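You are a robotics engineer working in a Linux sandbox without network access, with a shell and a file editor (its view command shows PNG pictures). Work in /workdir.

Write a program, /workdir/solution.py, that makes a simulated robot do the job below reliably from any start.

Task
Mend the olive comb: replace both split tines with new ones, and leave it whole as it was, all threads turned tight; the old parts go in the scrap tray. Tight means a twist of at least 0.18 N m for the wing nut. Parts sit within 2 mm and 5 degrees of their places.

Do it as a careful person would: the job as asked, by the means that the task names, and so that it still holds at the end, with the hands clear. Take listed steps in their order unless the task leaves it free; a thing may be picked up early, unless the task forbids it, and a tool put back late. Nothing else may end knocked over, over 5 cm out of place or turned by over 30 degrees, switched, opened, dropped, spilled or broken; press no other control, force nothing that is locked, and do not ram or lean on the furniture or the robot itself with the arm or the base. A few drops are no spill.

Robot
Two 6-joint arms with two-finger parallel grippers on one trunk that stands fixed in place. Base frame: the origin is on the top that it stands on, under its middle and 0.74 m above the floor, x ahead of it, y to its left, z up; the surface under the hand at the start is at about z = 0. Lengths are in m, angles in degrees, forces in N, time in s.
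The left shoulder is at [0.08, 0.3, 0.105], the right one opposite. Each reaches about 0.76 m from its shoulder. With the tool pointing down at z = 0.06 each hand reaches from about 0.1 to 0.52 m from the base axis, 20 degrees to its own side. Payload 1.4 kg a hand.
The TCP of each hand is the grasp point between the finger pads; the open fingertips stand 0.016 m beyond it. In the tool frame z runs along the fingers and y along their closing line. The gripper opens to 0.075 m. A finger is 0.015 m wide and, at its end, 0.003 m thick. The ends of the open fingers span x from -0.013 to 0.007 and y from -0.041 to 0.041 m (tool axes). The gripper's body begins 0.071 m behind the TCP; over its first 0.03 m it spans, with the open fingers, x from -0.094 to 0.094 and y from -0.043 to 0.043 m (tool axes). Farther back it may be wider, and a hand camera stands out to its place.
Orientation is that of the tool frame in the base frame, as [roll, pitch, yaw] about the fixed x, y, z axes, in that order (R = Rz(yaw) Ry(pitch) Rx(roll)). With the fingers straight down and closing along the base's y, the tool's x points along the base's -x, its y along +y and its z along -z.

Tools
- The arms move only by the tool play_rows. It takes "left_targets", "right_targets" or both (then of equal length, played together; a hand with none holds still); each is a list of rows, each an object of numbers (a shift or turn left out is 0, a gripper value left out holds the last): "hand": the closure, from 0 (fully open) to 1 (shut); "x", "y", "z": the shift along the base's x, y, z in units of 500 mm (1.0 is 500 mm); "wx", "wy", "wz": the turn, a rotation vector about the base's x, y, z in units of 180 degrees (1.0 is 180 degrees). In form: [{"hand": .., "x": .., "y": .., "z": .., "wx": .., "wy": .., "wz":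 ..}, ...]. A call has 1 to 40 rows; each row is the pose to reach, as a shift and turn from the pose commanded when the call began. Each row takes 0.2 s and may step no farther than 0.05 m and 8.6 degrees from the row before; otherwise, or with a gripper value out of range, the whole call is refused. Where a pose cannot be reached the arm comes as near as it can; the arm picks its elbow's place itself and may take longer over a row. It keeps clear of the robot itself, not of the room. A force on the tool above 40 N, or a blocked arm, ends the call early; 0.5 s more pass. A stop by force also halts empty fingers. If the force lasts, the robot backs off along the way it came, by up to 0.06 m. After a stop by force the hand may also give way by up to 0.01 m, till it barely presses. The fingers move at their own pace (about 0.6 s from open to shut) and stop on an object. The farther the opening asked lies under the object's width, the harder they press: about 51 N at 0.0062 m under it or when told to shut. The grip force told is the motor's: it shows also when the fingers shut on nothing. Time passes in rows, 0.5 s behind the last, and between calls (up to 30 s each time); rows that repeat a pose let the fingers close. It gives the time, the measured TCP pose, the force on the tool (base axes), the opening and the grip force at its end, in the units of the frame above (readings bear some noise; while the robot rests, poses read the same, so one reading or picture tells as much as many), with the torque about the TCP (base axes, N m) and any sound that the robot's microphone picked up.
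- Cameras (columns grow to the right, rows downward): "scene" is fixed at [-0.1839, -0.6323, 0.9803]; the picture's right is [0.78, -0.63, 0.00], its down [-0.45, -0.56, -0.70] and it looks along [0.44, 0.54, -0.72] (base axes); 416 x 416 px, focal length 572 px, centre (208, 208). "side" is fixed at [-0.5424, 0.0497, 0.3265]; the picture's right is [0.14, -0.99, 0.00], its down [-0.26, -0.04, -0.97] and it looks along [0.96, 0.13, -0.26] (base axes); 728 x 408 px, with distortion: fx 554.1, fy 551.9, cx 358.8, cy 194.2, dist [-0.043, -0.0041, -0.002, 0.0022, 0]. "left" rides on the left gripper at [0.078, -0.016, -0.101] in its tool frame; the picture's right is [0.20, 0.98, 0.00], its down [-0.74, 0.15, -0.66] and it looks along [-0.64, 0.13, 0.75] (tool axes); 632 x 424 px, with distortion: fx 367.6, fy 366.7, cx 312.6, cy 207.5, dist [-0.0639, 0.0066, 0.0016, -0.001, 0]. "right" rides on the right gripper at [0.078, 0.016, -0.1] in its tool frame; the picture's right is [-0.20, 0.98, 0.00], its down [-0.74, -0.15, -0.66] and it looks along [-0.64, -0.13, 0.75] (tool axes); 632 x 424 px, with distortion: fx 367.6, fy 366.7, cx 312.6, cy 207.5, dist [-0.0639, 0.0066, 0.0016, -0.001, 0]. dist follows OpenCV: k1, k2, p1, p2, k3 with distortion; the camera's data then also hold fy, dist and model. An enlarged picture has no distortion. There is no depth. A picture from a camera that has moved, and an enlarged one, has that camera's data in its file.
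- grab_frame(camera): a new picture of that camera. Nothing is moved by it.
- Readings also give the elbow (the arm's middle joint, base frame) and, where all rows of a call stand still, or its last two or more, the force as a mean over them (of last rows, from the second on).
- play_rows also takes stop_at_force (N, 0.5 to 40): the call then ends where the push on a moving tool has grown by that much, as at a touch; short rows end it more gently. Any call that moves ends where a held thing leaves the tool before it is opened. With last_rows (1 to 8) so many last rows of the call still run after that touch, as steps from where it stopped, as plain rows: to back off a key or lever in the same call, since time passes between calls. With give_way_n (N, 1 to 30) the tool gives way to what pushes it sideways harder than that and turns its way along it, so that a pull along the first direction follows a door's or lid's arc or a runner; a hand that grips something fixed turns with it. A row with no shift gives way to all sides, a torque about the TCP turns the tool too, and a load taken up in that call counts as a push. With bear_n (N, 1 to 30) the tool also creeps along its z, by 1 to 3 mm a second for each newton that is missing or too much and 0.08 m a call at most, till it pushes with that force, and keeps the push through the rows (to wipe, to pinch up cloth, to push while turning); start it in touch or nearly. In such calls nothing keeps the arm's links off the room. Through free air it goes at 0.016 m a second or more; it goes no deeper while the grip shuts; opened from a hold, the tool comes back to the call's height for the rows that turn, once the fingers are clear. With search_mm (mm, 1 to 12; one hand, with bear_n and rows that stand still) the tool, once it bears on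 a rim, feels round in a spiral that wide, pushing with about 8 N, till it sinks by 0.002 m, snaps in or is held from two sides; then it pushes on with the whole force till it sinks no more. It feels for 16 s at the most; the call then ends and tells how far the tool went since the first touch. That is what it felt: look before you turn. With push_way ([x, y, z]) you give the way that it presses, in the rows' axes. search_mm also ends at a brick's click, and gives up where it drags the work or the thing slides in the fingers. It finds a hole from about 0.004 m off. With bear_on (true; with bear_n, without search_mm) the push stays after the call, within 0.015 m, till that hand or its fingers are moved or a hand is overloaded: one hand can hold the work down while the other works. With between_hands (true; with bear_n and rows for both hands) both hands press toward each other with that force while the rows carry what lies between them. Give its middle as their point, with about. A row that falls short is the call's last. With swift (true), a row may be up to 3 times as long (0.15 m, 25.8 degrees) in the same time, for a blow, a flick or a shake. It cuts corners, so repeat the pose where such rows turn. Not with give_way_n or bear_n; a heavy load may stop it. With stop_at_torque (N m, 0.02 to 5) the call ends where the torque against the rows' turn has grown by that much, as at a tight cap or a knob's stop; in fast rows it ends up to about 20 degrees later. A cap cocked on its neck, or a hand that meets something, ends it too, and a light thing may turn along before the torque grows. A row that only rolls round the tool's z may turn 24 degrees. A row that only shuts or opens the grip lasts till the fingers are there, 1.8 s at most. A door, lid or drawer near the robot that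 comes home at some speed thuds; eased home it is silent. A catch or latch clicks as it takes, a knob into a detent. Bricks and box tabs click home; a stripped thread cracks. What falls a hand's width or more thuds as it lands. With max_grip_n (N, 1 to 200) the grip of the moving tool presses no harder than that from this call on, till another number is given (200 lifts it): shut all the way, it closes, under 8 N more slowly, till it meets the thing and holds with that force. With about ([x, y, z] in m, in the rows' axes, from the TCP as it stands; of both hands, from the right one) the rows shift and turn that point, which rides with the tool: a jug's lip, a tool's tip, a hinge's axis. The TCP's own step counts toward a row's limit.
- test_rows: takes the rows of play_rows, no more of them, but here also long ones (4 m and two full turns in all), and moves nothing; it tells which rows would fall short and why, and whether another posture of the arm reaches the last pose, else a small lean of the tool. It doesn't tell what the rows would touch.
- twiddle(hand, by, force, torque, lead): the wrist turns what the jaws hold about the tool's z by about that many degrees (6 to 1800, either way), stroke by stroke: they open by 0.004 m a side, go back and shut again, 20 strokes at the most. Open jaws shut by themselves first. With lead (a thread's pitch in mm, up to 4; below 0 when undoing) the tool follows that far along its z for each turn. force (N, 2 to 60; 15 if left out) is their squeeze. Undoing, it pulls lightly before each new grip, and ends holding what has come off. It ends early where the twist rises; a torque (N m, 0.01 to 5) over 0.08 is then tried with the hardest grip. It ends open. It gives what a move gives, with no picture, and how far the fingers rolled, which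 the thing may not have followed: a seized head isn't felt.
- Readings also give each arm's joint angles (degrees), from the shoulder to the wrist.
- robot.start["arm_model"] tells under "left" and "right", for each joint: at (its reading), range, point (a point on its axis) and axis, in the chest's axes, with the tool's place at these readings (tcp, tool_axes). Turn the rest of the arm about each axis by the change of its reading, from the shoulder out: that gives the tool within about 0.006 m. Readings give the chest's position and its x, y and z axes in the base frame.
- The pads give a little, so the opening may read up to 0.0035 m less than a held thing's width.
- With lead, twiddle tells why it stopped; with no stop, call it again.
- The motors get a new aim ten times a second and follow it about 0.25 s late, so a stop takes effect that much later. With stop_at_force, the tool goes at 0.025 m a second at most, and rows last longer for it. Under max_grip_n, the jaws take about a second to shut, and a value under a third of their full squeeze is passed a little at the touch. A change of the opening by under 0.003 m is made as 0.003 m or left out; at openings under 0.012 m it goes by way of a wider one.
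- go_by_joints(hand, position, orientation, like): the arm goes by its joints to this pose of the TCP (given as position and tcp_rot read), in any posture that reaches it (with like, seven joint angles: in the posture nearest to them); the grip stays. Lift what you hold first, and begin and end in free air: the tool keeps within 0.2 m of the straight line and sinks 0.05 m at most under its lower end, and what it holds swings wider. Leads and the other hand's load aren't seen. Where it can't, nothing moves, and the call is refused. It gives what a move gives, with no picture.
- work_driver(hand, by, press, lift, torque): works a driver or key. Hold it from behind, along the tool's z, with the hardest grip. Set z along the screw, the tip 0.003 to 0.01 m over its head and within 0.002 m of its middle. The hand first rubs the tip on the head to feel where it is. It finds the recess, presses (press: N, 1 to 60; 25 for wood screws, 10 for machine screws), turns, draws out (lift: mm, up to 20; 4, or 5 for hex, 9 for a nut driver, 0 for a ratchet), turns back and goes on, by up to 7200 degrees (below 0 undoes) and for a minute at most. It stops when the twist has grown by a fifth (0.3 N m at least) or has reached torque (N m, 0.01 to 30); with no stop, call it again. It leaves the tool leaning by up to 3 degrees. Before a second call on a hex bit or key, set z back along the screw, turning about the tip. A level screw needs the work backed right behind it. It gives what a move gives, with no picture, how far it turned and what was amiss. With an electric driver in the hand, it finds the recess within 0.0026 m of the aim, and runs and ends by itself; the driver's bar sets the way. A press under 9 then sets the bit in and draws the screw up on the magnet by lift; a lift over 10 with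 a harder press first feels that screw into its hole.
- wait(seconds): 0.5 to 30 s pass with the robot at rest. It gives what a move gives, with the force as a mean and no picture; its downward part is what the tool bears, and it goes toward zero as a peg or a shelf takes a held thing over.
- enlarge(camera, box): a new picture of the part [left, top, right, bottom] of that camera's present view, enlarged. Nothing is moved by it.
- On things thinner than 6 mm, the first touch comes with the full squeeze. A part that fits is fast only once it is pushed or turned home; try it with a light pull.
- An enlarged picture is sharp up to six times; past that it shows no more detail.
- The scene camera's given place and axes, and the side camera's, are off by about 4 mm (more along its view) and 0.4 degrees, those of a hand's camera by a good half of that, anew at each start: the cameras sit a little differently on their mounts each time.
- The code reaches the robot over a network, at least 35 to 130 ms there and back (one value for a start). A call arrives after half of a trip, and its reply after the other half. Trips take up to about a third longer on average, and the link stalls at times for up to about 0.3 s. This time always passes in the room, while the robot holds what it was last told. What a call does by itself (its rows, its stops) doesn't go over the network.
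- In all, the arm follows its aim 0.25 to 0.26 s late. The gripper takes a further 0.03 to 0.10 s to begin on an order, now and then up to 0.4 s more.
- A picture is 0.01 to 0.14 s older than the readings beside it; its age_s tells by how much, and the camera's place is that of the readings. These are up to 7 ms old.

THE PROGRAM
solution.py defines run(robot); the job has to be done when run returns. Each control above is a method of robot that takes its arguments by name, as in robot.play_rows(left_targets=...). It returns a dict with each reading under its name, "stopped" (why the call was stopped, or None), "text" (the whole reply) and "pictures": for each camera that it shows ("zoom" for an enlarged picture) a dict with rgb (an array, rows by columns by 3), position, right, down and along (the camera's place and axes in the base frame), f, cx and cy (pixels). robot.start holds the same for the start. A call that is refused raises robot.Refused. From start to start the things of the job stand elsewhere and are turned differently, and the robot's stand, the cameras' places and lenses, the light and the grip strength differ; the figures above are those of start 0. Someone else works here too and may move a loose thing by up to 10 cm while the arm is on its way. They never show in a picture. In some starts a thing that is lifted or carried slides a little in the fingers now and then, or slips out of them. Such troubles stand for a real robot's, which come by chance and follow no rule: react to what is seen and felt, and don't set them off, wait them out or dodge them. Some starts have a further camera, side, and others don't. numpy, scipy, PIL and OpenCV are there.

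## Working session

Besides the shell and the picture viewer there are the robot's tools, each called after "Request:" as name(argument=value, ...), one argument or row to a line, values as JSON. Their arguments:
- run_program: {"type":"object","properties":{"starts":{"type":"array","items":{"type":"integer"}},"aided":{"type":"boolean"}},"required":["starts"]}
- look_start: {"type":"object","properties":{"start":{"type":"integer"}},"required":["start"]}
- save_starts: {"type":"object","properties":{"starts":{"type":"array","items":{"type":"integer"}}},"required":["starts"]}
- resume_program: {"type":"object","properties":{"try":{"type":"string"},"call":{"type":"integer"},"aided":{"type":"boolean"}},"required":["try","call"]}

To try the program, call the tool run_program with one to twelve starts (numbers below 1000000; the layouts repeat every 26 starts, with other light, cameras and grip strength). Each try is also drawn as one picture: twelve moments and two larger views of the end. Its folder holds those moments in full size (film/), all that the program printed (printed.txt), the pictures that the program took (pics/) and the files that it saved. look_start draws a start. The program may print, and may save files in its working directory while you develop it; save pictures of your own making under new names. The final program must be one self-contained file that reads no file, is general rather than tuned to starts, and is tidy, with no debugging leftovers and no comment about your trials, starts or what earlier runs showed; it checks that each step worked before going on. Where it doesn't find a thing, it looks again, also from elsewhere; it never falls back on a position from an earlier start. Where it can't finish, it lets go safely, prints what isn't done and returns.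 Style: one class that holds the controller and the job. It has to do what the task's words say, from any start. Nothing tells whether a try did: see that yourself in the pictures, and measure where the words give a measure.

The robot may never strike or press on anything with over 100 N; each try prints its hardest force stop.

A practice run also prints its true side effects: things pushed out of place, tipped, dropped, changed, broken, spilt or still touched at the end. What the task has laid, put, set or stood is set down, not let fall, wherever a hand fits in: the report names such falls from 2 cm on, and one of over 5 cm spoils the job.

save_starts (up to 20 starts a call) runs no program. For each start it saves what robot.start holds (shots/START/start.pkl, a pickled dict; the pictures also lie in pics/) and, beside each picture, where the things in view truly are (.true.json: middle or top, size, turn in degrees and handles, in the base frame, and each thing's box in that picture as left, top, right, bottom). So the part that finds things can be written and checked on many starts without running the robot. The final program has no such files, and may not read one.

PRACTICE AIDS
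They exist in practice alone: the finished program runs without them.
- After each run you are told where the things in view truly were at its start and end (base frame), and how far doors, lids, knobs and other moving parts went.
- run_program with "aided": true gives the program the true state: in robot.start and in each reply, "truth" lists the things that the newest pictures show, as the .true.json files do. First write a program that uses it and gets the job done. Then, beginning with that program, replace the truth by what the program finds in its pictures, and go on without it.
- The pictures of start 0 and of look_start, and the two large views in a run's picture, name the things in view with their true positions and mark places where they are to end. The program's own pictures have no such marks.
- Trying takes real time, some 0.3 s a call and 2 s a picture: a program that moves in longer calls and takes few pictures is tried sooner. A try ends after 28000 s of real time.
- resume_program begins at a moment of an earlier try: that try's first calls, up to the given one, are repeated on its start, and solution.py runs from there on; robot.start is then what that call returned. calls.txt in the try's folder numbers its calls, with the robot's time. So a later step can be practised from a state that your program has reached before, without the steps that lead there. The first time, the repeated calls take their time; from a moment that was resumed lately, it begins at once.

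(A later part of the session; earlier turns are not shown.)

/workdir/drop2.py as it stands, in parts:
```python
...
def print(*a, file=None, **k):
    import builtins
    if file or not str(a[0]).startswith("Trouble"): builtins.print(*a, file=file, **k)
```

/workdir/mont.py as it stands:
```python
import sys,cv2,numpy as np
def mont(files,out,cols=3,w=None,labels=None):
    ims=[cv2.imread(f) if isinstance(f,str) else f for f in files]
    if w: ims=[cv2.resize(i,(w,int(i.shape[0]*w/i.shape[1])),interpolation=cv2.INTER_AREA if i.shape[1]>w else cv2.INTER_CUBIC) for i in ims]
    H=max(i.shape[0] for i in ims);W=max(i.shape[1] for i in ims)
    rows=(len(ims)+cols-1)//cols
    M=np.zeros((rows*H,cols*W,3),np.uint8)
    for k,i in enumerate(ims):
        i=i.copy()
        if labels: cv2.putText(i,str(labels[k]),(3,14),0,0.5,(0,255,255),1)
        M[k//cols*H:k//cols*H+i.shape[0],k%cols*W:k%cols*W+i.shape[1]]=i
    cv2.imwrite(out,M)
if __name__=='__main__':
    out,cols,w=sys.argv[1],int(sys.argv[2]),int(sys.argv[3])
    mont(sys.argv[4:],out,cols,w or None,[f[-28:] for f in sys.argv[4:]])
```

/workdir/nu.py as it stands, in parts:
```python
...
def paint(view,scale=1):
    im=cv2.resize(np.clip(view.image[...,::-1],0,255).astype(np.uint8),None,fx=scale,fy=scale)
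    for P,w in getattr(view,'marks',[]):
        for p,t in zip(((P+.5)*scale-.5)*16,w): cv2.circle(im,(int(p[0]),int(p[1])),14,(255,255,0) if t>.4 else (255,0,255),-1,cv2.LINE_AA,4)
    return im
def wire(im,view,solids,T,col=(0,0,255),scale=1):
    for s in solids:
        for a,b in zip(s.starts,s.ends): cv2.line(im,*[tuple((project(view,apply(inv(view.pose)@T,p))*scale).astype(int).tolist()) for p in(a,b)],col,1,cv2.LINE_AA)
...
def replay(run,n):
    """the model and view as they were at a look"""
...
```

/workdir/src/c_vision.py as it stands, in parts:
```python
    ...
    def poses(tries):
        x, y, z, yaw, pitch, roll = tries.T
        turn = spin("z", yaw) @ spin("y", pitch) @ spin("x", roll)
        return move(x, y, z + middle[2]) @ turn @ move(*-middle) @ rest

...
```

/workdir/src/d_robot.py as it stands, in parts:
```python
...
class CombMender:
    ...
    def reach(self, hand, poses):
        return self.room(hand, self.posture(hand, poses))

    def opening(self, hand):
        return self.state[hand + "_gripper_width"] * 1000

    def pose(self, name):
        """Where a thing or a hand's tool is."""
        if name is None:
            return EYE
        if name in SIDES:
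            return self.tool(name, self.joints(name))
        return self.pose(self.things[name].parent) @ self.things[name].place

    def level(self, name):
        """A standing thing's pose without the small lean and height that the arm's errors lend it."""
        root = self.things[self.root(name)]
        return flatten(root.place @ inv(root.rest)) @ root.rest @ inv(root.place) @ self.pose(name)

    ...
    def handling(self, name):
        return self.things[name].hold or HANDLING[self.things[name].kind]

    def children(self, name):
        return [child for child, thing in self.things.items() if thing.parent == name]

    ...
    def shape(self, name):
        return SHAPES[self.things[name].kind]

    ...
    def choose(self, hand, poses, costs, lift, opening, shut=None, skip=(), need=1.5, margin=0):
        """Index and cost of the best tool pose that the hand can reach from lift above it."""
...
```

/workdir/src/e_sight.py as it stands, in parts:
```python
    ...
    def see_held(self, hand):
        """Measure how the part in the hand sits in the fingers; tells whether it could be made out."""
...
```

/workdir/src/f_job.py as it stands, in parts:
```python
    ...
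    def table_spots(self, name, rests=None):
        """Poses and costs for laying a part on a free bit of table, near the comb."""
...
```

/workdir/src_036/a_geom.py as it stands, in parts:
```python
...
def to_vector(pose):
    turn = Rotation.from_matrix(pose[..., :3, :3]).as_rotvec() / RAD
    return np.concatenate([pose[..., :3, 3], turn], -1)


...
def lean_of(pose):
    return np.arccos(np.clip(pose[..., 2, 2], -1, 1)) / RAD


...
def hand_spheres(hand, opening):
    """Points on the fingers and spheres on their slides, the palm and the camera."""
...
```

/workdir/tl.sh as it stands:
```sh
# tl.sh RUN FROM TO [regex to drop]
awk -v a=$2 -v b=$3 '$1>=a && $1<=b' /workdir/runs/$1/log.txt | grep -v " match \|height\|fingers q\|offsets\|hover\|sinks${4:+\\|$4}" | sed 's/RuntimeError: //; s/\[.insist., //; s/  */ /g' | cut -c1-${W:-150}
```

```bash
cd /workdir && cat devtail.py drop2.py; cat nu.py
```

```text
import pickle, os, time, base64, zlib, traceback
class Counted:
    def __init__(s, robot, n):
        s.robot, s.n, s.start, s.Refused, s.t, s.last, s.log = robot, n, robot.start, robot.Refused, robot.start["time_s"], None, []
    def __getattr__(s, k):
        def call(**a):
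            s.n += 1
            r = s.last = getattr(s.robot, k)(**a); s.t = r.get("time_s", s.t)
            s.log.append((s.n, k, a, {q: v for q, v in r.items() if q != "pictures"}))
            if r.get("stopped") or any(w in r.get("text", "") for w in ("leant", "sound", "thud", "out of reach", "left the")):
                s.dev.note("TEXT", r.get("stopped"), r["text"][:200].replace("\n", " | "))
            return r
        return call
class Dev(CombMender):
    KEEP = ("things", "arms", "lenses", "whites", "orange", "split", "lost", "home", "leaflet_doubt", "free_space", "rng")
    def __init__(s, robot):
        s.logf = open("log.txt", "w"); os.makedirs("k", exist_ok=True); s.view = None; s.skip = None; s.cpu = time.process_time()
        np.set_printoptions(precision=2, suppress=True, linewidth=200)
        saved = pickle.loads(zlib.decompress(base64.b64decode(SAVED))) if SAVED else None
        robot = Counted(robot, saved["n"] if saved else 0); robot.dev = s
        if saved:
            now = robot.start; robot.start = dict(now, pictures=saved["lenses"])
        CombMender.__init__(s, robot)
        if saved:
            for k, t in saved["things"].items():
                t.__dict__.update(dict(s.things[k].__dict__, **t.__dict__))
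                pass
            for h, a in saved["arms"].items(): a.__dict__.update(dict(s.arms[h].__dict__, **a.__dict__))
            saved["lost"] = dict.fromkeys(saved["lost"]) if isinstance(saved["lost"], set) else saved["lost"]; saved["troubles"] = 0
            s.skip = saved.pop("title"); saved.pop("n"); s.__dict__.update(saved)
    def note(s, *a):
        print("%d %.0f" % (s.robot.n, s.robot.t), *a, file=s.logf, flush=True)
    def tamper(s,hand,seat,trim): return seat
    def flush(s):
        v = s.view
        if v is not None:
            im = np.clip(v.image[..., ::-1], 0, 255).astype(np.uint8)
            for P, w in getattr(v, "marks", [])[-2:]:
                for p, t in zip(P * 16, w):
                    cv2.circle(im, (int(p[0]), int(p[1])), 14, (255, 255, 0) if t > .4 else (255, 0, 255), -1, cv2.LINE_AA, 4)
            cv2.imwrite("k/%04d.jpg" % v.n, im)
    def keep(s, view):
        s.flush(); s.view = view; view.n = s.robot.n
        pic = s.robot.last["pictures"]["zoom"]
        pickle.dump(dict(things=s.things, arms=s.arms, state={k: v for k, v in s.state.items() if k != "pictures"}, camera=view.camera, white=view.white, truth=s.robot.last.get("truth"),
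                         pic=dict(pic, rgb=cv2.imencode(".jpg", pic["rgb"], [1, 97, cv2.IMWRITE_JPEG_SAMPLING_FACTOR, cv2.IMWRITE_JPEG_SAMPLING_FACTOR_444])[1])), open("k/%04d.pkl" % view.n, "wb"))
    def checkpoint(s, title):
        if s.skip:
            if s.skip != title:
                return True
            s.skip = None
        s.note("=====", title, "cpu %.0f" % (time.process_time() - s.cpu))
        d = {k: v for k, v in s.__dict__.items() if k not in ("robot", "state", "logf", "view", "skip", "cpu")}
        d["lenses"] = {k: dict(v, rgb=v["rgb"] * 0) for k, v in s.lenses.items()}
        pickle.dump(dict(d, title=title, n=s.robot.n), open("k/cp%04d.pkl" % s.robot.n, "wb"))
        if STOP and title.startswith(STOP):
            raise KeyboardInterrupt
    def trouble(s):
        s.note("TROUBLE", traceback.format_exc().strip().split("\n")[-1], [l.split()[-1] for l in traceback.format_exc().split("\n") if ", in " in l])
        s.troubles = getattr(s, "troubles", 0) + 1
        if s.troubles > TROUBLES:
            raise KeyboardInterrupt
def run(robot):
    m = Dev(robot)
    try:
        m.mend()
    except KeyboardInterrupt:
        print("stopped for study")
    except Exception:
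        m.note(traceback.format_exc()); print(traceback.format_exc()[-300:])
    m.note("===== end"); m.flush(); pickle.dump(m.robot.log, open("calls.pkl", "wb"))

import sys as _sys
def play_(s, hand, way, openings=None, press=0.0, trim=0.0):
    held = s.children(hand)
    if held and _sys._getframe(1).f_code.co_name == "travel" and s.__dict__.get("armed"):
        s.armed = False
        k = int(len(way) * np.random.default_rng(s.robot.n).uniform(0.2, .9)); way = way[:k + 2]
        CombMender.play(s, hand, way, [0] * k + [s.opening(hand) + 12] * (len(way) - k))
        s.note("DROPPED", held, s.pose(hand)[:3, 3].round())
        raise RuntimeError("let fall for practice")
    CombMender.play(s, hand, way, openings, press, trim)
Dev.play = play_
def toss(s, name):
    if s.armed:
        hand = s.pick(name, None, lambda: s.table_spots(name))
        s.travel(hand, s.viewpoint(hand, s.landmarks("comb"), 20))
    elif s.things[name].parent in SIDES:
        s.lay_aside(name)
def mend_(s):
    def do(title, armed, *call):
        s.checkpoint(title); s.armed = armed; ok = s.insist(*call); s.note("RESULT", title, ok)
        if not ok:
            for n in s.lost: s.things[n].parent = s.things[n].place = None
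            s.lost.clear(); s.insist(s.recover, True)
        return ok
    do("survey", 0, s.survey); do("arrange", 0, s.arrange, s.plan_work)
    ok = do("nut1", 1, s.lay_aside, NUTS[0]) and do("nut1 b", 1, toss, s, NUTS[0])
    do("spare", 1, toss, s, SPARES[0])
    ok = do("nut2", 1, s.lay_aside, NUTS[1]) and do("nut2 b", 1, toss, s, NUTS[1])
    if s.things[NUTS[1]].parent != "comb" and s.things[NUTS[0]].parent != "comb" and do("bar", 1, s.lay_aside, "bar"):
        for n in s.split: do("split " + n, 1, s.scrap, n)
        if s.things[SPARES[0]].place is not None: do("fit", 0, s.fit, SPARES[0], 36, TINE_SEAT, s.plug_in)
    for hand in SIDES: s.insist(s.finish, hand)
Dev.mend = mend_
def print(*a, file=None, **k):
    import builtins
    if file or not str(a[0]).startswith("Trouble"): builtins.print(*a, file=file, **k)
import pickle,json,time,sys
exec(''.join(open('/workdir/src/%s.py'%f).read() for f in('a_geom','b_shapes','c_vision','d_robot','e_sight','f_job')))
from mont import mont
np.set_printoptions(precision=2,suppress=True,linewidth=200)
def paint(view,scale=1):
    im=cv2.resize(np.clip(view.image[...,::-1],0,255).astype(np.uint8),None,fx=scale,fy=scale)
    for P,w in getattr(view,'marks',[]):
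        for p,t in zip(((P+.5)*scale-.5)*16,w): cv2.circle(im,(int(p[0]),int(p[1])),14,(255,255,0) if t>.4 else (255,0,255),-1,cv2.LINE_AA,4)
    return im
def wire(im,view,solids,T,col=(0,0,255),scale=1):
    for s in solids:
        for a,b in zip(s.starts,s.ends): cv2.line(im,*[tuple((project(view,apply(inv(view.pose)@T,p))*scale).astype(int).tolist()) for p in(a,b)],col,1,cv2.LINE_AA)
def truth(s):
    t=json.load(open(f'/workdir/shots/{s}/pics/000_scene.true.json'))['things']; o={}
    P=lambda x:planar(x['centre'][0]*1000,x['centre'][1]*1000,x['yaw'])
    for x in t:
        if 'centre' in x:
            k={'keeper bar':'comb','scrap tray':'tray','leaflet':'leaflet'}.get(x['name'])
            if k: o[k]=P(x)
    o['block']=flatten(np.mean([P(x) for x in t if x['name']=='tine' and abs(x['centre'][2]-.054)<.002],0)); return o
def offline(s):
    m=CombMender(Record(start=pickle.load(open(f'/workdir/shots/{s}/start.pkl','rb')))); m.note=lambda *a:None
    for k,T in truth(s).items(): m.things[k].place=T
    return m
import glob
def replay(run,n):
    """the model and view as they were at a look"""
    d,=glob.glob(f'/workdir/runs/{run}'); k=pickle.load(open(f'{d}/k/{n:04d}.pkl','rb')); s=int(d.split('start')[-1])
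    m=CombMender(Record(start=pickle.load(open(f'/workdir/shots/{s%26}/start.pkl','rb')))); m.note=lambda *a:None; m.keep=lambda v:None
    for a,b in k['things'].items(): m.things[a].__dict__.update(b.__dict__)
    m.arms,m.state=k['arms'],k['state']; cam=k['camera']; m.truth=k['truth']
    pic=dict(k['pic'],rgb=cv2.imdecode(k['pic']['rgb'],1)); m.robot.enlarge=lambda **a:{'pictures':{'zoom':pic}}; m.whites[cam]=k['white']
    return m,m.look(cam)
```

```bash
cd /workdir && cat > t1.py <<'E'
from nu import *
import __main__; __main__.Record=Record
ims=[]
for run,n in (('037_start101',441),('037_start118',234),('037_start120',216),('037_start71',741)):
    m,v=replay(run,n); hand=v.camera; name,=m.children(hand); t=m.things[name]
    before=t.place.copy(); m.note=lambda *a:print('   ',*a)
    m.home=m.level('comb'); m.leaflet_doubt=8
    print(run,name,hand,m.see_held(hand),to_vector(inv(before)@t.place).round(1))
    for nm,pl in (('before',before),('after',t.place)):
        for rn,r in (('rest',None),('goals',t.hold.goals)):
            sp=m.table_spots(name,r); g=inv(pl); poses=sp[0]@g
            body=hand_spheres(hand,20)[::-3]
            lowest = (poses[:, 2, :3] @ body[:, :3].T + poses[:, 2, 3:] - body[:, 3]).min(1)
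            print('  ',nm,rn,len(poses),'reach',(m.reach(hand,poses)>0.5).sum(),'lowest',np.unique(lowest.round()), 'tool lean',np.unique(lean_of(poses).round()), m.choose(hand,poses,sp[1],m.handling(name).lift,m.handling(name).opening,m.opening(hand),need=.3,margin=-1))
    im=paint(v); wire(im,v,m.shape(name).solids,m.pose(name)); cv2.imwrite(f'v/t{n}.png',im); ims.append(f'v/t{n}.png')
mont('v/a.png',2,632,ims)
E
python3 t1.py
```

```text
    match right second nut q 0.39 n 173 [ 0.2  1.3 -0.8  2.1 -2.3 -3.2] False
    match right second nut q 0.45 n 171 [-0.2 -1.2 -1.1  3.5 -0.2 -2.1] True
    match right second nut q 0.49 n 197 [-0.5 -0.5 -1.1  2.9  1.1  1.4] False
    match right second nut q 0.39 n 192 [ 0.3  0.9 -0.7  2.2 -4.3 -4.5] False
    match right second nut q 0.37 n 168 [-0.4  0.7 -1.   2.6 -1.7 -2.7] False
    match right second nut q 0.42 n 185 [ 0.3  2.2 -0.5  1.8 -5.5 -4.5] False
037_start101 second nut right True [ -0.7  -0.2  -1.1   3.1   0.5 -22.6]
   before rest 1310 reach 418 lowest [-126.   -3.] tool lean [ 77. 167.] (np.int64(187), np.float64(5.990585890036234))
   before goals 6300 reach 87 lowest [-120. -117. -107. -106. -105. -103.  -88.  -81.] tool lean [ 9. 15. 17. 25. 45. 65. 73. 75. 81.] (None, inf)
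   after rest 1310 reach 397 lowest [-116.   -7.] tool lean [ 77. 159.] (None, inf)
   after goals 6300 reach 114 lowest [-119. -111. -110. -105. -102.  -99.  -97.  -87.  -80.] tool lean [19. 23. 24. 30. 48. 67. 74. 76. 82.] (None, inf)
    match right first spare q 0.77 n 115 [ 1.3  1.4 -1.7  0.5  0.7  0.7] False
037_start118 first spare right True [ 1.3  1.4 -1.7  0.5  0.7  0.7]
   before rest 1656 reach 500 lowest [-119.   -4.] tool lean [ 25. 164.] (np.int64(373), np.float64(9.56984086262684))
   before goals 1656 reach 500 lowest [-119.   -4.] tool lean [ 25. 164.] (np.int64(373), np.float64(9.56984086262684))
   after rest 1656 reach 502 lowest [-118.   -6.] tool lean [ 24. 165.] (None, inf)
   after goals 1656 reach 502 lowest [-118.   -6.] tool lean [ 24. 165.] (None, inf)
    match right first nut q 0.40 n 236 [ 0.9 -0.4  0.2 -1.5 -5.3  2.8] False
    match right first nut q 0.39 n 237 [ 0.9 -1.4  0.7 -6.5 -5.2  1.7] True
    match right first nut q 0.33 n 257 [ 0.3  0.4 -0.5 -0.4 -0.4  0.1] False
    match right first nut q 0.37 n 234 [ 0.3  0.3 -0.4 -0.6  0.1  0.5] False
    match right first nut q 0.53 n 227 [ 0.6 -0.  -0.2 -0.4 -0.6  1.5] False
    match right first nut q 0.54 n 242 [ 0.1 -0.2 -0.   0.3  2.6 -2.4] False
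037_start120 first nut right True [ 0.2 -0.2 -0.  -0.2  2.7 21.6]
   before rest 1992 reach 498 lowest [-166.   -5.] tool lean [ 25. 141.] (None, inf)
   before goals 9684 reach 1601 lowest [-101.  -94.  -90.  -89.  -67.  -23.  -13.    3.   13.] tool lean [ 61.  67.  69.  77.  97. 117. 125. 127. 133.] (np.int64(3617), np.float64(20.061461617141536))
   after rest 1992 reach 466 lowest [-164.   -8.] tool lean [ 33. 137.] (None, inf)
   after goals 9684 reach 1475 lowest [-101.  -94.  -90.  -89.  -70.  -32.  -22.   -5.    5.] tool lean [ 63.  68.  70.  77.  96. 114. 122. 123. 129.] (None, inf)
    match right tine 5 q 0.43 n 115 [-1.1  1.  -2.4  0.3  1.1  0.1] False
    match right tine 5 q 0.52 n 113 [ 1.5  0.5 -3.2 -0.1  2.5  0.1] True
037_start71 tine 5 right True [ 1.5  0.5 -3.2 -0.1  2.5  0.1]
   before rest 244 reach 84 lowest [-135.   -1.] tool lean [  5. 176.] (np.int64(203), np.float64(5.950808312792422))
   before goals 244 reach 84 lowest [-135.   -1.] tool lean [  5. 176.] (np.int64(203), np.float64(5.950808312792422))
   after rest 244 reach 80 lowest [-134.   -5.] tool lean [  3. 173.] (None, inf)
   after goals 244 reach 80 lowest [-134.   -5.] tool lean [  3. 173.] (None, inf)[ WARN:0@3.453] global loadsave.cpp:275 findDecoder imread_('a'): can't open/read file: check file path/integrity
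[ WARN:0@3.453] global loadsave.cpp:275 findDecoder imread_('p'): can't open/read file: check file path/integrity
[ WARN:0@3.453] global loadsave.cpp:275 findDecoder imread_('n'): can't open/read file: check file path/integrity
[ WARN:0@3.453] global loadsave.cpp:275 findDecoder imread_('g'): can't open/read file: check file path/integrity
Traceback (most recent call last):
  File "/workdir/t1.py", line 16, in <module>
    mont('v/a.png',2,632,ims)
    ~~~~^^^^^^^^^^^^^^^^^^^^^
  File "/workdir/mont.py", line 4, in mont
    if w: ims=[cv2.resize(i,(w,int(i.shape[0]*w/i.shape[1])),interpolation=cv2.INTER_AREA if i.shape[1]>w else cv2.INTER_CUBIC) for i in ims]
                                   ^^^^^^^
AttributeError: 'NoneType' object has no attribute 'shape'
```

```bash
cd /workdir && grep -n "do not hold" runs/037*/log.txt | cut -c1-110; W=150 bash tl.sh 037_start114 700 795 "spot"
```

```text
runs/037_start111/log.txt:3453:657 1137 TROUBLE RuntimeError: the fingers do not hold the tine 5 ['insist', 'r
runs/037_start111/log.txt:4219:835 1329 TROUBLE RuntimeError: the fingers do not hold the first spare ['insist
runs/037_start114/log.txt:3570:667 1076 TROUBLE RuntimeError: the fingers do not hold the tine 5 ['insist', 'r
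runs/037_start114/log.txt:3721:690 1119 TROUBLE RuntimeError: the fingers do not hold the tine 5 ['insist', 'r
runs/037_start114/log.txt:3872:710 1155 TROUBLE RuntimeError: the fingers do not hold the tine 5 ['insist', 'r
runs/037_start114/log.txt:3999:730 1191 TROUBLE RuntimeError: the fingers do not hold the tine 5 ['insist', 'r
runs/037_start116/log.txt:1365:235 361 TROUBLE RuntimeError: the fingers do not hold the first nut ['insist', 
runs/037_start120/log.txt:463:164 239 TROUBLE RuntimeError: the fingers do not hold the first nut ['insist', '
runs/037_start120/log.txt:675:186 279 TROUBLE RuntimeError: the fingers do not hold the first nut ['insist', '
runs/037_start71/log.txt:911:192 311 TROUBLE RuntimeError: the fingers do not hold the first nut ['insist', 'r
runs/037_start71/log.txt:3122:477 782 TROUBLE RuntimeError: the fingers do not hold the second nut ['insist', 
704 1144 track tine 5 q 0.73 282.0 [446. 127. 13. -97. 10. 38.]
704 1144 fallen tine 5 True z 10 lean 94
704 1144 pick tine 5 left cost 15.4 rank 15
710 1155 closed on tine 5 15.2
710 1155 TROUBLE the fingers do not hold the tine 5 'recover', 'retrieve', 'pick', 'take', 'close_on']
718 1168 track tine 5 q 0.73 170.0 [449. 130. 11. -87. 61. 82.]
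724 1179 track tine 5 q 0.73 291.0 [446. 130. 11. -87. 62. 82.]
724 1179 fallen tine 5 True z 10 lean 94
724 1179 pick tine 5 left cost 15.3 rank 15
730 1191 closed on tine 5 14.8
730 1191 TROUBLE the fingers do not hold the tine 5 'recover', 'retrieve', 'pick', 'take', 'close_on']
738 1202 track tine 5 q 0.73 145.0 [ 449. 130. 13. 31. -121. -115.]
744 1214 track tine 5 q 0.73 293.0 [449. 129. 10. -89. 58. 81.]
744 1214 fallen tine 5 True z 10 lean 94
745 1222 pick tine 5 right cost 19.8 rank 10
754 1234 closed on tine 5 10.1
756 1236 closed on tine 5 10.1
757 1236 put tine 5 lean 94 cost 2.4
760 1240 closed on tine 5 10.1
770 1255 track tine 5 q 0.72 172.0 [ 330. 15. 18. -121. -52. -117.]
776 1266 track tine 5 q 0.64 346.0 [ 335. 16. 16. -117. -15. -100.]
776 1266 fallen tine 5 True z 10 lean 94
777 1275 pick tine 5 left cost 7.2 rank 7
783 1285 closed on tine 5 10.1
785 1287 closed on tine 5 10.1
785 1287 put tine 5 lean 80 cost 0.9
789 1289 TROUBLE the tray is not where it was 'scrap', 'lay_down', 'bring', 'approach', 'see', 'lose']
790 1291 closed on tine 5 10.1
794 1293 put tine 5 lean 94 cost 2.6
```

```bash
cd /workdir && sed -n 1,207p src/b_shapes.py
```

```text
# ------------------------------------------------------------------------------------ shapes

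TABLE, WOOD, GREEN, ORANGE, WHITE, BRASS, STEEL, HOLE, BROWN, FINGER, HIDDEN = range(11)
# Each material's log(red / green) and log(blue / green), less those of the table.
TINTS = np.array([(0, 0), (0.17, -0.36), (-0.75, -0.35), (0.62, -1.2), (-0.05, -0.02),
                  (0.15, -0.85), (-0.1, 0.12), (0, 0), (0.32, -0.2), (-0.03, 0.08), (0, 0)])

TINE_PLACES = (-60, -36, -12, 12, 36, 60)  # along the comb, from the middle of its head
STUD_PLACES = (-105, 105)
SPARE_PLACES = (-25, 25)
TINE_SEAT, BAR_SEAT, NUT_SEAT, STUD_TOP = 12, 30, 41.7, 51  # heights over the table
THREAD_END = 49.5  # the height at which a nut leaves its thread
SPARE_SEAT, TRAY_FLOOR = 8, 4
PEG, TINE_LENGTH, PITCH = 14, 92, 1.25
LYING = move(z=6.3) @ spin("y", 94.5) @ move(z=-46)  # a tine on the table
# The attitudes in which a part can come to rest on the table, with its length along x.
RESTS = {"tine": [LYING], "split": [LYING], "bar": [EYE, move(z=17) @ spin("x", 90)],
         "nut": (move(z=[0, 21.9, 14, 8.7, 8.7]) @ spin("x", [0, 180, 122, 90, 90])
                 @ spin("z", [0, 0, 0, 16, -16]))}
FAR = 30  # gaps wider than this are not told apart


def loft(lower, upper, material):
    """The convex solid between two like polygons, as face planes and edges."""
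    lower, upper = np.asarray(lower, float), np.asarray(upper, float)
    n = len(lower)
    i, j = np.arange(n), (np.arange(n) + 1) % n
    corners = np.vstack([lower, upper])
    middle = corners.mean(0)
    caps = [np.cross(end[n // 3] - end[0], end[-(n // 3)] - end[0]) for end in (lower, upper)]
    normals = np.vstack([np.cross(upper[j] - lower, upper - lower[j]), *caps])
    on_face = np.vstack([(lower + upper + lower[j] + upper[j]) / 4, lower[0], upper[0]])
    normals *= (np.sign(((on_face - middle) * normals).sum(1)) / norm(normals, axis=1))[:, None]
    return Record(normals=normals, levels=(normals * on_face).sum(1), material=material,
                  starts=np.vstack([corners, lower]), ends=np.vstack([lower[j], upper[j], upper]),
                  faces=(np.r_[i, i, i], np.r_[i * 0 + n, i * 0 + n + 1, (i - 1) % n]),
                  middle=middle, radius=norm(corners - middle, axis=1).max())


def rectangle(x0, x1, y0, y1, z):
    return np.array([(x0, y0, z), (x1, y0, z), (x1, y1, z), (x0, y1, z)], float)


def cuboid(half_x, half_y, z0, z1, material):
    return loft(*(rectangle(-half_x, half_x, -half_y, half_y, z) for z in (z0, z1)), material)


def lathe(profile, material, pose=EYE):
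    """Solids of revolution about a pose's z, from pairs of radius and height."""
    angles = np.arange(32) * np.pi / 16
    rings = [apply(pose, np.c_[1.003 * r * np.cos(angles), 1.003 * r * np.sin(angles),
                               np.full(32, z)]) for r, z in profile]
    return [loft(rings[k], rings[k + 1], material) for k in range(len(rings) - 1)
            if profile[k + 1][1] > profile[k][1]]


def holes(radius, top, places):
    return [lathe([(radius, top - 1), (radius, top + 0.02)], HOLE, move(x))[0] for x in places]


def finger_solids(opening):
    solids = []
    for side in (-1, 1):
        cuts = [rectangle(back, front, side * (opening / 2 + inner), side * (opening / 2 + outer), z)
                for z, back, front, inner, outer in FINGER_SECTIONS]
        solids += [loft(a, b, FINGER) for a, b in zip(cuts, cuts[1:])]
    return solids


def hand_cover(opening):
    """Solids a little larger than what a hand's camera sees of its own gripper."""
    solids = [loft(*(rectangle(-100, 14, -65, 65, z) for z in (-100, -60)), HIDDEN)]
    for side in (-1, 1):
        inner, pad = side * (opening / 2 - 1), side * opening / 2
        solids.append(loft(rectangle(-8, 8, inner, pad + 4.5 * side, 17),
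                           rectangle(-85, 9, inner, pad + 26 * side, -62), HIDDEN))
    return solids


def border(half_x, half_y):
    along = np.linspace(-0.9, 0.9, 7)
    sides = [np.c_[along * half_x, np.full(7, half_y)], np.c_[np.full(7, half_x), along * half_y]]
    return np.vstack(sides + [-side for side in sides])


def probes(inside, outside, material, weight, pose):
    """Rows of a point, a material and how much it counts for or against a thing to see it there."""
    return np.vstack([np.c_[apply(pose, np.c_[points, np.zeros(len(points))]),
                            np.full((len(points), 2), (material, share * weight / len(points)))]
                      for points, share in ((inside, 1), (outside, -1))])


def patch(half_x, half_y, around, material, weight, pose):
    inside = np.stack(grid(np.linspace(-0.9, 0.9, 7), np.linspace(-0.8, 0.8, 4)), -1)
    return probes(inside * [half_x, half_y], border(half_x + around, half_y + around),
                  material, weight, pose)


def box_spheres(boxes):
    """Spheres that fill rounded boxes."""
    spheres = []
    for box in boxes:
        axes = [np.linspace(mid - half, mid + half, int(np.ceil(half / 5)) + 1)
                for mid, half in zip(box[:3], box[3:6])]
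        spheres.append(np.stack(grid(*axes, [box[6]]), -1))
    return np.vstack(spheres)


def make_shapes():
    """For each kind of thing: solids to see it by, boxes to keep clear of, probes to find it by.

    A box is a row of its middle, its half sizes and a radius that swells and rounds it.
    """
    along = move(z=13.3) @ spin("y", 90)
    body = [cuboid(122, 24, 0, 26, WOOD), *holes(4.3, 26, TINE_PLACES),
            *lathe([(12.3, 122), (12.3, 135)], BRASS, along),
            *lathe([(10.5, 135), (10.5, 147), (12, 175), (12, 230), (8, 238)], WOOD, along)]
    for x in STUD_PLACES:
        body += lathe([(4, 26), (4, 50), (3.3, STUD_TOP)], STEEL, move(x))
    bar = [cuboid(119.9, 16.9, 0.1, 11.7, GREEN), *holes(6.8, 11.7, TINE_PLACES),
           *holes(4.6, 11.7, STUD_PLACES)]
    tine = [(3, 0), (4, 2), (4, PEG), (8.5, PEG), (8.5, 18), (6, 18), (6, 46.6), (2.83, 89.4),
            (1.55, TINE_LENGTH)]
    tine_boxes = [(0, 0, 27, 0, 0, 21, 6), (0, 0, 16, 6.5, 6.5, 0, 2), (0, 0, 56, 0, 0, 10, 5.2),
                  (0, 0, 73, 0, 0, 8, 4), (0, 0, 85, 0, 0, 4, 3)]
    wing = np.array([(6, 0), (19.5, 13.2), (19.7, 17), (19, 21.2), (12.7, 21.9), (6, 9.9)])
    nut = lathe([(8.7, 0), (7.5, 12.1)], BRASS) + holes(4.25, 12.1, [0])
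    nut += [loft(*(np.c_[side * wing[:, 0], np.full(6, y), wing[:, 1]] for y in (-2.4, 2.4)), BRASS)
            for side in (-1, 1)]
    rim = [(0, side * 78, 14, 64, 1, 13, 1) for side in (-1, 1)]
    rim += [(side * 63, 0, 14, 1, 79, 13, 1) for side in (-1, 1)]
    board = loft(rectangle(-210, 210, -97, -94, 1), rectangle(-210, 210, 52, 55, 264), WHITE)
    steps = [(0, -86 + 0.567 * z, z, 200, 0, 0, 12) for z in range(8, 265, 12)]
    upright = move(z=52) @ spin("y", 90)
    table = {
        "body": (body, [(0, 0, 13, 122, 24, 13, 0), (174, 0, 13, 52, 0, 0, 12.5)]
                 + [(x, 0, 36, 0, 0, 11, 4) for x in STUD_PLACES],
                 np.vstack([patch(122, 24, 16, WOOD, 0.6, move(z=18)),
                            patch(50, 8, 16, WOOD, 1, move(187, 0, 15))])),
        "bar": (bar, [(0, 0, 6, 120, 17, 6, 0)], patch(120, 17, 12, GREEN, 2, move(z=11))),
        "tine": (lathe(tine, ORANGE), tine_boxes, patch(34, 2, 11, ORANGE, 0.4, upright)),
        "split": (lathe(tine, WHITE), tine_boxes, patch(34, 2, 11, WHITE, 0.2, upright)),
        "nut": (nut, [(0, 0, 6, 3, 3, 0.5, 5.5), (0, 0, 15, 17.5, 0, 4.5, 2.4)],
                patch(15, 3, 13, BRASS, 0.2, move(z=12))),
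        "block": ([cuboid(50, 22, 0, 22, BROWN), *holes(4.3, 22, SPARE_PLACES)],
                  [(0, 0, 11, 50, 22, 11, 0)], patch(50, 22, 16, BROWN, 0.6, move(z=18))),
        "tray": ([cuboid(64.5, 79.5, 27, 28, STEEL)], rim + [(0, 0, 2, 64, 79, 2, 0)],
                 probes(border(63, 78), np.vstack([border(30, 45), border(92, 107)]),
                        STEEL, 1, move(z=27))),
        "leaflet": ([board], steps + [(0, 30, 50, 210, 67, 50, 0), (0, 78, 130, 210, 19, 130, 0)],
                    patch(210, 151, 18, WHITE, 1, move(0, -22, 132) @ spin("x", 60.5))),
    }
    return {kind: Record(solids=solids, boxes=np.array(boxes, float), probes=points,
                         spheres=None if kind == "leaflet" else box_spheres(boxes))
            for kind, (solids, boxes, points) in table.items()}


SHAPES = make_shapes()
POLE = np.vstack([beads((0, 0, 5), (0, 0, 45), 64, 2), beads((0, 0, 90), (-380, 0, 900), 42, 22)])
FIXTURES = np.array([(0, 0, 20, 0, 0, 25, 60), (-20, 0, 140, 20, 0, 60, 32),
                     (-120, 0, 380, 70, 0, 180, 32),
                     (60, 300, 0, 40, 104, 4, 0), (60, -300, 0, 40, 104, 4, 0)], float)
LOAD_SPACE = np.array([(0, 0, 55, 125, 20, 55, 0)])  # holds all that the comb or the block carries
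OWN_BOXES = [np.array([(8, 0, -50, 8, 0, 50, 46)]), np.array([(0, 0, 132, 0, 0, 132, 36)])]


def near_boxes(spheres, boxes):
    """Which spheres come within FAR of the space that the boxes span."""
    extent = boxes[:, 3:6] + boxes[:, 6:]
    low, high = (boxes[:, :3] - extent).min(0), (boxes[:, :3] + extent).max(0)
    near = np.ones(len(spheres), bool)
    for axis in range(3):
        near &= (np.abs(spheres[:, axis] - (low + high)[axis] / 2) - spheres[:, 3]
                 < (high - low)[axis] / 2 + FAR)
    return near


def moved(pose, spheres):
    """Spheres taken through a pose; columns after the third are kept."""
    return np.c_[apply(pose, spheres[:, :3]), spheres[:, 3:]]


def lower_gaps(least, spheres, boxes):
    """Lower each set's least gap to that from the boxes; a sphere's fifth column names its set."""
    spheres = spheres[near_boxes(spheres, boxes)]
    beyond = [np.abs(spheres[:, axis, None] - boxes[:, axis]) - boxes[:, 3 + axis] for axis in range(3)]
    outside = np.sqrt(sum(np.maximum(part, 0) ** 2 for part in beyond))
    gaps = outside + np.minimum(np.maximum.reduce(beyond), 0) - boxes[:, 6]
    np.minimum.at(least, spheres[:, 4].astype(int), gaps.min(1) - spheres[:, 3])


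def own_gaps(hand, joints):
    """For each posture, the hand's least distance from the base and the upper part of its arm."""
    frames, least = link_frames(BASES[hand], joints), np.full(len(joints), float(FAR))
    body = hand_spheres(hand, 20)
    body = body[body[:, 3] > 2]
    for frame, boxes in zip(frames, OWN_BOXES):
        lower_gaps(least, numbered(apply(inv(frame) @ frames[-1], body[:, :3]), body[:, 3]), boxes)
    return least


def numbered(points, radii):
    """Sets of spheres as rows of middle, radius and the number of the set."""
    count, each = points.shape[:2]
    return np.c_[points.reshape(-1, 3), np.tile(radii, count), np.repeat(np.arange(count), each)]
```

```bash
cd /workdir && for r in 111:657 111:835 116:235 120:164 120:186 71:192 71:477; do s=${r%:*}; n=${r#*:}; echo "-- $r"; W=130 bash tl.sh 037_start$s $((n-14)) $n "spot\|track" | tail -4; done; grep -n "^NIP\|def grip_pose" -A6 src/a_geom.py | head -30
```

```text
-- 111:657
643 1119 fallen tine 5 True z 10 lean 94
644 1126 pick tine 5 left cost 9.6 rank 10
657 1137 closed on tine 5 15.5
657 1137 TROUBLE the fingers do not hold the tine 5 'recover', 'retrieve', 'pick', 'take', 'close_on']
-- 111:835
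821 1313 TROUBLE the left arm comes too near the robot's body 'fit', 'pick', 'take', 'approach', 'travel', 'play_', 'play', 'comma
824 1317 pick first spare left cost 15.1 rank 8
835 1329 closed on first spare 0.0
835 1329 TROUBLE the fingers do not hold the first spare 'fit', 'pick', 'take', 'close_on']
-- 116:235
223 349 pick first nut left cost 10.2 rank 3
235 361 closed on first nut 6.5
235 361 TROUBLE the fingers do not hold the first nut 'recover', 'retrieve', 'pick', 'take', 'close_on']
-- 120:164
151 226 pick first nut left cost 27.3 rank 68
164 239 closed on first nut 24.8
164 239 TROUBLE the fingers do not hold the first nut 'recover', 'retrieve', 'pick', 'take', 'close_on']
-- 120:186
178 259 fallen first nut False z 9 lean 90
179 269 pick first nut left cost 12.6 rank 60
186 279 closed on first nut 0.0
186 279 TROUBLE the fingers do not hold the first nut 'recover', 'retrieve', 'pick', 'take', 'close_on']
-- 71:192
181 284 fallen first nut False z 9 lean 92
182 297 pick first nut right cost 13.4 rank 31
192 311 closed on first nut 15.2
192 311 TROUBLE the fingers do not hold the first nut 'recover', 'retrieve', 'pick', 'take', 'close_on']
-- 71:477
467 767 pick second nut right cost 24.6 rank 67
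477 782 closed on second nut 10.4
477 782 TROUBLE the fingers do not hold the second nut 'recover', 'retrieve', 'pick', 'take', 'close_on']
155:NIP = move(1, 0, 10)  # the point between the fingertips at which parts are held
156-
157-
158-def link_frames(base, joints):
159-    """Frames of the six links and of the tool."""
160-    q = np.moveaxis(np.asarray(joints, float), -1, 0)
161-    steps = [move(20) @ spin("y", q[1]), move(z=UPPER_ARM) @ spin("y", q[2] - 90),
--
205:def grip_pose(height, tilt):
206-    """The tool holding an upright part at this height, with the camera's side lowered by tilt."""
207-    return move(z=height) @ spin("y", tilt) @ DOWNWARD @ inv(NIP)
208-
209-
210-def joint_room(joints):
211-    """Degrees left to the nearest joint limit or to a stretched elbow."""
```

```bash
cd /workdir && W=170 bash tl.sh 037_start118 520 552 spot; echo ----; W=170 bash tl.sh 037_start120 655 690 spot;  echo ----; W=150 bash tl.sh 037_start114 795 830 spot | head -20
```

```text
520 821 track bar q 0.80 576.0 [249. 79. 11. -1. 9. 123.]
526 834 track bar q 0.80 732.0 [249. 79. 12. -2. 7. 123.]
526 834 fallen bar False z 9 lean 6
526 834 pick bar left cost 7.1 rank 3
533 846 closed on bar 33.7
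535 850 closed on bar 33.7
536 850 put bar lean 0 cost 1.9
539 853 closed on bar 33.7
543 859 TROUBLE no free way for the left arm 'recover', 'retrieve', 'seek', 'views_of', 'travel', 'route']
545 864 TROUBLE no free way for the left arm 'recover', 'retrieve', 'seek', 'views_of', 'travel', 'route']
548 873 TROUBLE the left camera cannot be brought to look 'recover', 'retrieve', 'seek', 'views_of', 'viewpoint']
552 877 TROUBLE no free way for the left arm 'recover', 'retrieve', 'seek', 'views_of', 'travel', 'route']
----
655 982 closed on tine 5 10.5
657 984 closed on tine 5 10.5
658 984 put tine 5 lean 94 cost 1.1
662 989 closed on tine 5 10.5
672 999 track tine 5 q 0.33 67.0 [ 285. -416. 7. -82. 42. 46.]
672 999 TROUBLE the right camera cannot be brought to look 'recover', 'retrieve', 'seek', 'views_of', 'viewpoint']
680 1010 track tine 5 q 0.53 174.0 [ 210. -256. 11. 77. 71. -70.]
686 1018 track tine 5 q 0.71 300.0 [ 210. -255. 11. 26. -114. 103.]
686 1018 fallen tine 5 True z 10 lean 94
686 1018 pick tine 5 right cost 7.0 rank 5
690 1028 closed on tine 5 10.5
----
797 1297 closed on tine 5 10.1
801 1302 pick tine 5 left cost 7.1 rank 7
805 1307 closed on tine 5 10.1
807 1309 closed on tine 5 10.1
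807 1309 put tine 5 lean 80 cost 1.0
815 1313 TROUBLE the tray is not where it was 'scrap', 'lay_down', 'bring', 'approach', 'see', 'lose']
816 1315 closed on tine 5 10.1
820 1317 put tine 5 lean 84 cost 1.2
824 1320 TROUBLE the tray is not where it was 'scrap', 'lay_down', 'bring', 'approach', 'see', 'lose']
825 1322 closed on tine 5 10.1
829 1323 put tine 5 lean 79 cost 1.4
```

```bash
cd /workdir && awk '$1==789 || $1==815' runs/037_start114/log.txt | cut -c1-140; ls runs/037_start118/k | awk -F. '$1>=536 && $1<=552' | tr '\n' ' '; python3 mont.py v/a.png 3 500 runs/037_start114/k/0789.jpg runs/037_start114/k/0815.jpg runs/037_start114/k/0824.jpg runs/037_start118/k/0538.jpg runs/037_start118/k/0548.jpg
```

```text
789 1289 spot left tray 0.24 [ 350. -129.   45.]
789 1289 spot left tray 0.23 [312.  25. 143.]
789 1289 spot left tray 0.23 [313.  21. -40.]
789 1289 TROUBLE RuntimeError: the tray is not where it was ['insist', 'scrap', 'lay_down', 'bring', 'approach', 'see', 'lose']
815 1313 spot left tray 0.29 [161. -48. 174.]
815 1313 spot left tray 0.28 [909.  25.   0.]
815 1313 spot left tray 0.25 [309.  21. 136.]
815 1313 TROUBLE RuntimeError: the tray is not where it was ['insist', 'scrap', 'lay_down', 'bring', 'approach', 'see', 'lose']
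0536.jpg 0536.pkl 0538.jpg 0538.pkl 0552.jpg 0552.pkl [ WARN:0@0.013] global loadsave.cpp:275 findDecoder imread_('runs/037_start118/k/0548.jpg'): can't open/read file: check file path/integrity
Traceback (most recent call last):
  File "/workdir/mont.py", line 15, in <module>
    mont(sys.argv[4:],out,cols,w or None,[f[-28:] for f in sys.argv[4:]])
    ~~~~^^^^^^^^^^^^^^^^^^^^^^^^^^^^^^^^^^^^^^^^^^^^^^^^^^^^^^^^^^^^^^^^^
  File "/workdir/mont.py", line 4, in mont
    if w: ims=[cv2.resize(i,(w,int(i.shape[0]*w/i.shape[1])),interpolation=cv2.INTER_AREA if i.shape[1]>w else cv2.INTER_CUBIC) for i in ims]
                                   ^^^^^^^
AttributeError: 'NoneType' object has no attribute 'shape'
```

View /workdir/v/a.png

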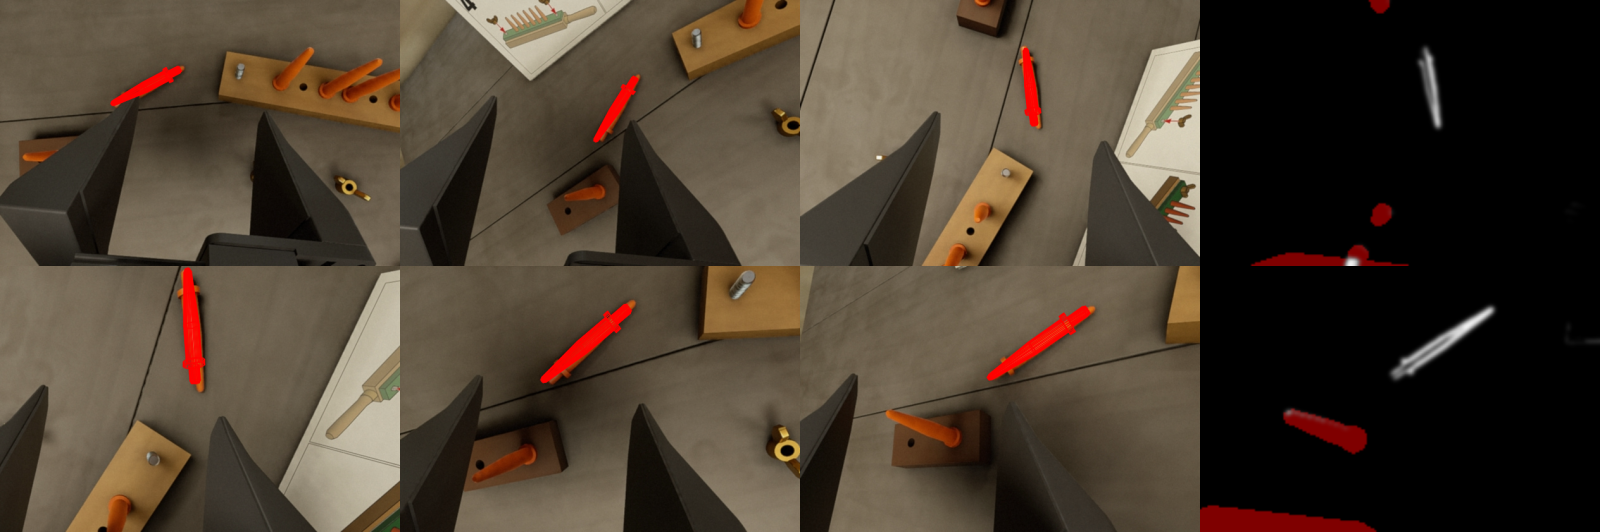

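```bash
cd /workdir && awk '$1>=785 && $1<=789 || $1>=807 && $1<=815' runs/037_start114/log.txt | grep "match" | cut -c1-140; python3 mont.py v/a.png 3 500 runs/037_start114/k/0788.jpg runs/037_start114/k/0789.jpg runs/037_start114/k/0814.jpg runs/037_start114/k/0815.jpg runs/037_start114/k/0823.jpg runs/037_start118/k/0538.jpg 
```

```text
787 1289 match left tine 5 q 0.62 n 123 [-0.4 -0.8 -1.3 -0.3  0.6  0.1] False
788 1289 match left tray q 0.30 n 138 [ 5.1  0.9 -0.7 -0.3 -0.2 -2.6] False
788 1289 match left tray q 0.39 n 147 [ 9.5 -0.4 -0.6  0.1  0.   0.1] True
809 1311 match left tine 5 q 0.63 n 121 [-0.6  0.1  0.2 -0.1  0.2 -0.1] False
810 1311 match left tray q 0.26 n 140 [ 3.4 -2.4 -0.2 -0.3  0.1  0.4] False
810 1311 match left tray q 0.49 n 136 [ 9.4 27.4 -1.  -0.1  0.2  0.6] True
813 1313 match left tine 5 q 0.63 n 121 [-0.2 -0.   0.2 -0.1  0.2 -0.1] False
814 1313 match left tray q 0.41 n 141 [ 0.4  3.4 -1.1 -0.   0.2 -0.2] False
814 1313 match left tray q 0.33 n 185 [-15.3  10.7  -0.9  -0.    0.   -7. ] True
```

View /workdir/v/a.png

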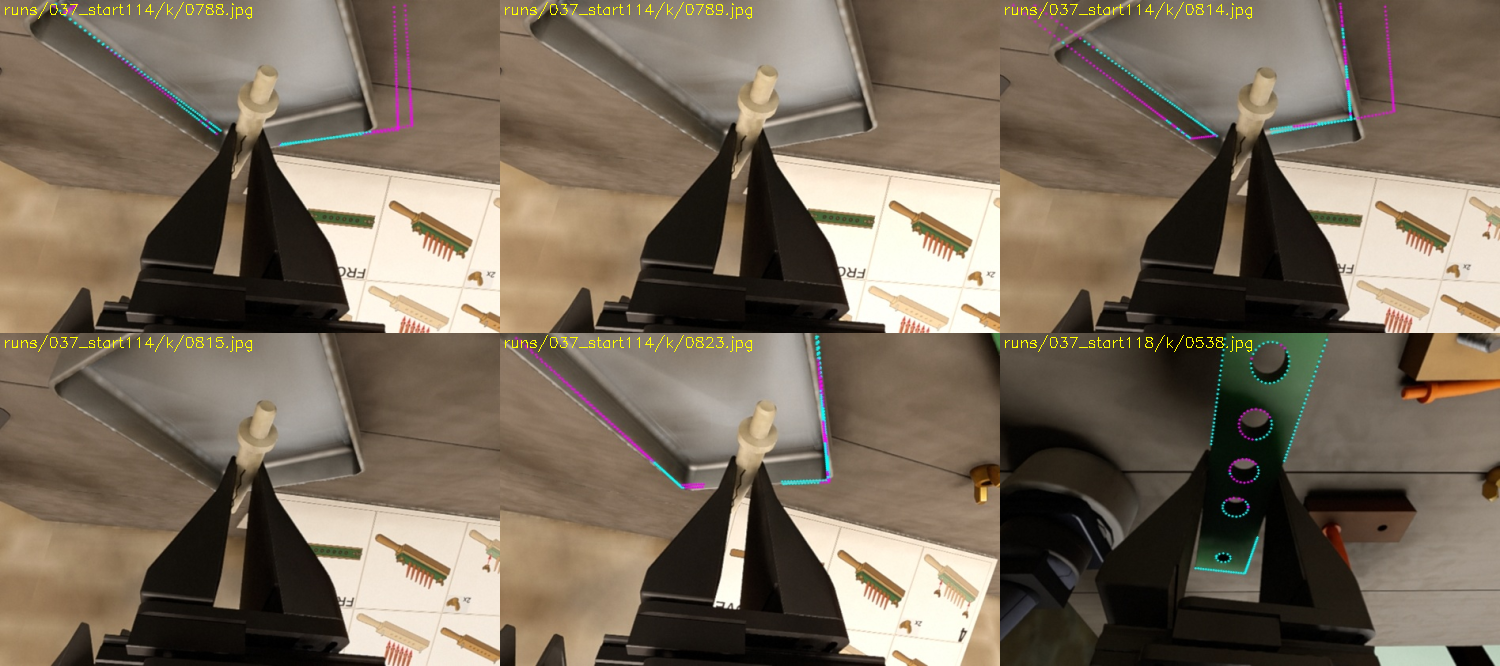

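```bash
cd /workdir && for d in runs/03[3-7]*; do echo -n "${d##*/}: "; grep -h "match \(left\|right\) tray" $d/log.txt | awk '{printf "%s%s ", $7, ($NF=="True"?"c":"")}' | cut -c1-150; echo; done; sed -n '/^def fit/,/^def best_of/p' src/c_vision.py
```

```text
033_start55: 
033_start61: 
034_start100: 0.50 0.70c 0.70 0.71 

034_start71: 0.62 0.70c 0.72 0.61 0.61c 

034_start80: 0.71 0.61 0.64c 

034_start91: 0.71 0.62 0.67c 

034_start93: 0.49 0.71c 0.69 0.61 0.61c 

034_start95: 0.69 0.64 

034_start96: 0.49 0.71c 0.71 0.61 0.61c 

034_start98: 0.71 0.66 

035_start101: 0.29 0.70c 0.70 0.68 

035_start102: 0.71 0.63 0.63c 

035_start103: 0.72 0.63 0.48c 

035_start105: 0.38 0.71c 0.69 0.61 0.59c 

035_start108: 0.71 0.63 0.64c 

035_start109: 0.73 0.70 

035_start110: 0.71 0.73 0.51 0.48c 

035_start71: 0.67 0.73 

036_start104: 0.70 0.60 0.38c 

036_start106: 0.70 0.59 0.65c 

036_start107: 
036_start111: 
036_start112: 0.60 0.43c 0.40 0.54c 

036_start115: 0.72 0.73 

036_start118: 
036_start120: 
037_start101: 0.34 0.60c 0.62 0.65c 0.66 

037_start111: 0.73 0.69 

037_start113: 0.72 0.63 0.61c 

037_start114: 0.30 0.39c 0.26 0.49c 0.41 0.33c 0.40 0.39c 0.20 0.32c 

037_start116: 0.59 0.69c 0.67 

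037_start118: 
037_start120: 0.66 0.58 0.62c 

037_start71: 0.72 

def fit(sights, prior, cov, start=None, reaches=(14, 7, 3)):
    """Pull a model onto the edges in pictures; sights are (view, model, others).

    Poses are in the camera's frame. Gives the pose, its covariance and the share of edges met.
    """
    pose, stiffness = prior if start is None else start, inv(cov)
    for reach in reaches:
        found = []
        for view, model, others in sights:
            edges = outline(view, model, pose, others, side=np.clip(reach / 4, 1.5, 3))
            if len(edges.points) >= 12:
                found.append((*edge_candidates(view, edges, reach), edge_slopes(view, pose, edges)))
                view.edges = edges  # DEV
        if not found:
            return Record(pose=pose, cov=cov, quality=0.0, count=0)
        offsets, merits, slopes = (np.vstack(column) for column in zip(*found))
        motion, moved = np.zeros(6), to_vector(inv(prior) @ pose)
        for blur in (*np.geomspace(reach * 0.6, max(0.6, reach * 0.12), 10), 0.9):
            misses = offsets - (slopes @ motion)[:, None]
            pulls = merits * np.exp(-0.5 * (misses / blur) ** 2)
            miss = (pulls * misses).sum(1) / (pulls.sum(1) + 1e-9)
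            trust = pulls.sum(1) / (pulls.sum(1) + 0.15)
            weighted = slopes.T * trust / (3 * blur) ** 2
            normal = weighted @ slopes + stiffness
            motion += np.linalg.solve(normal, weighted @ miss - stiffness @ (motion + moved))
        pose = pose @ from_vector(motion)
    if len(sights) == 1:  # DEV
        view.marks = getattr(view, "marks", []) + [(edges.pixels + edges.normals * (slopes @ motion)[:, None], trust)]  # DEV
    return Record(pose=pose, cov=inv(normal), quality=trust.mean(), count=len(trust))


def best_of(matches):
```

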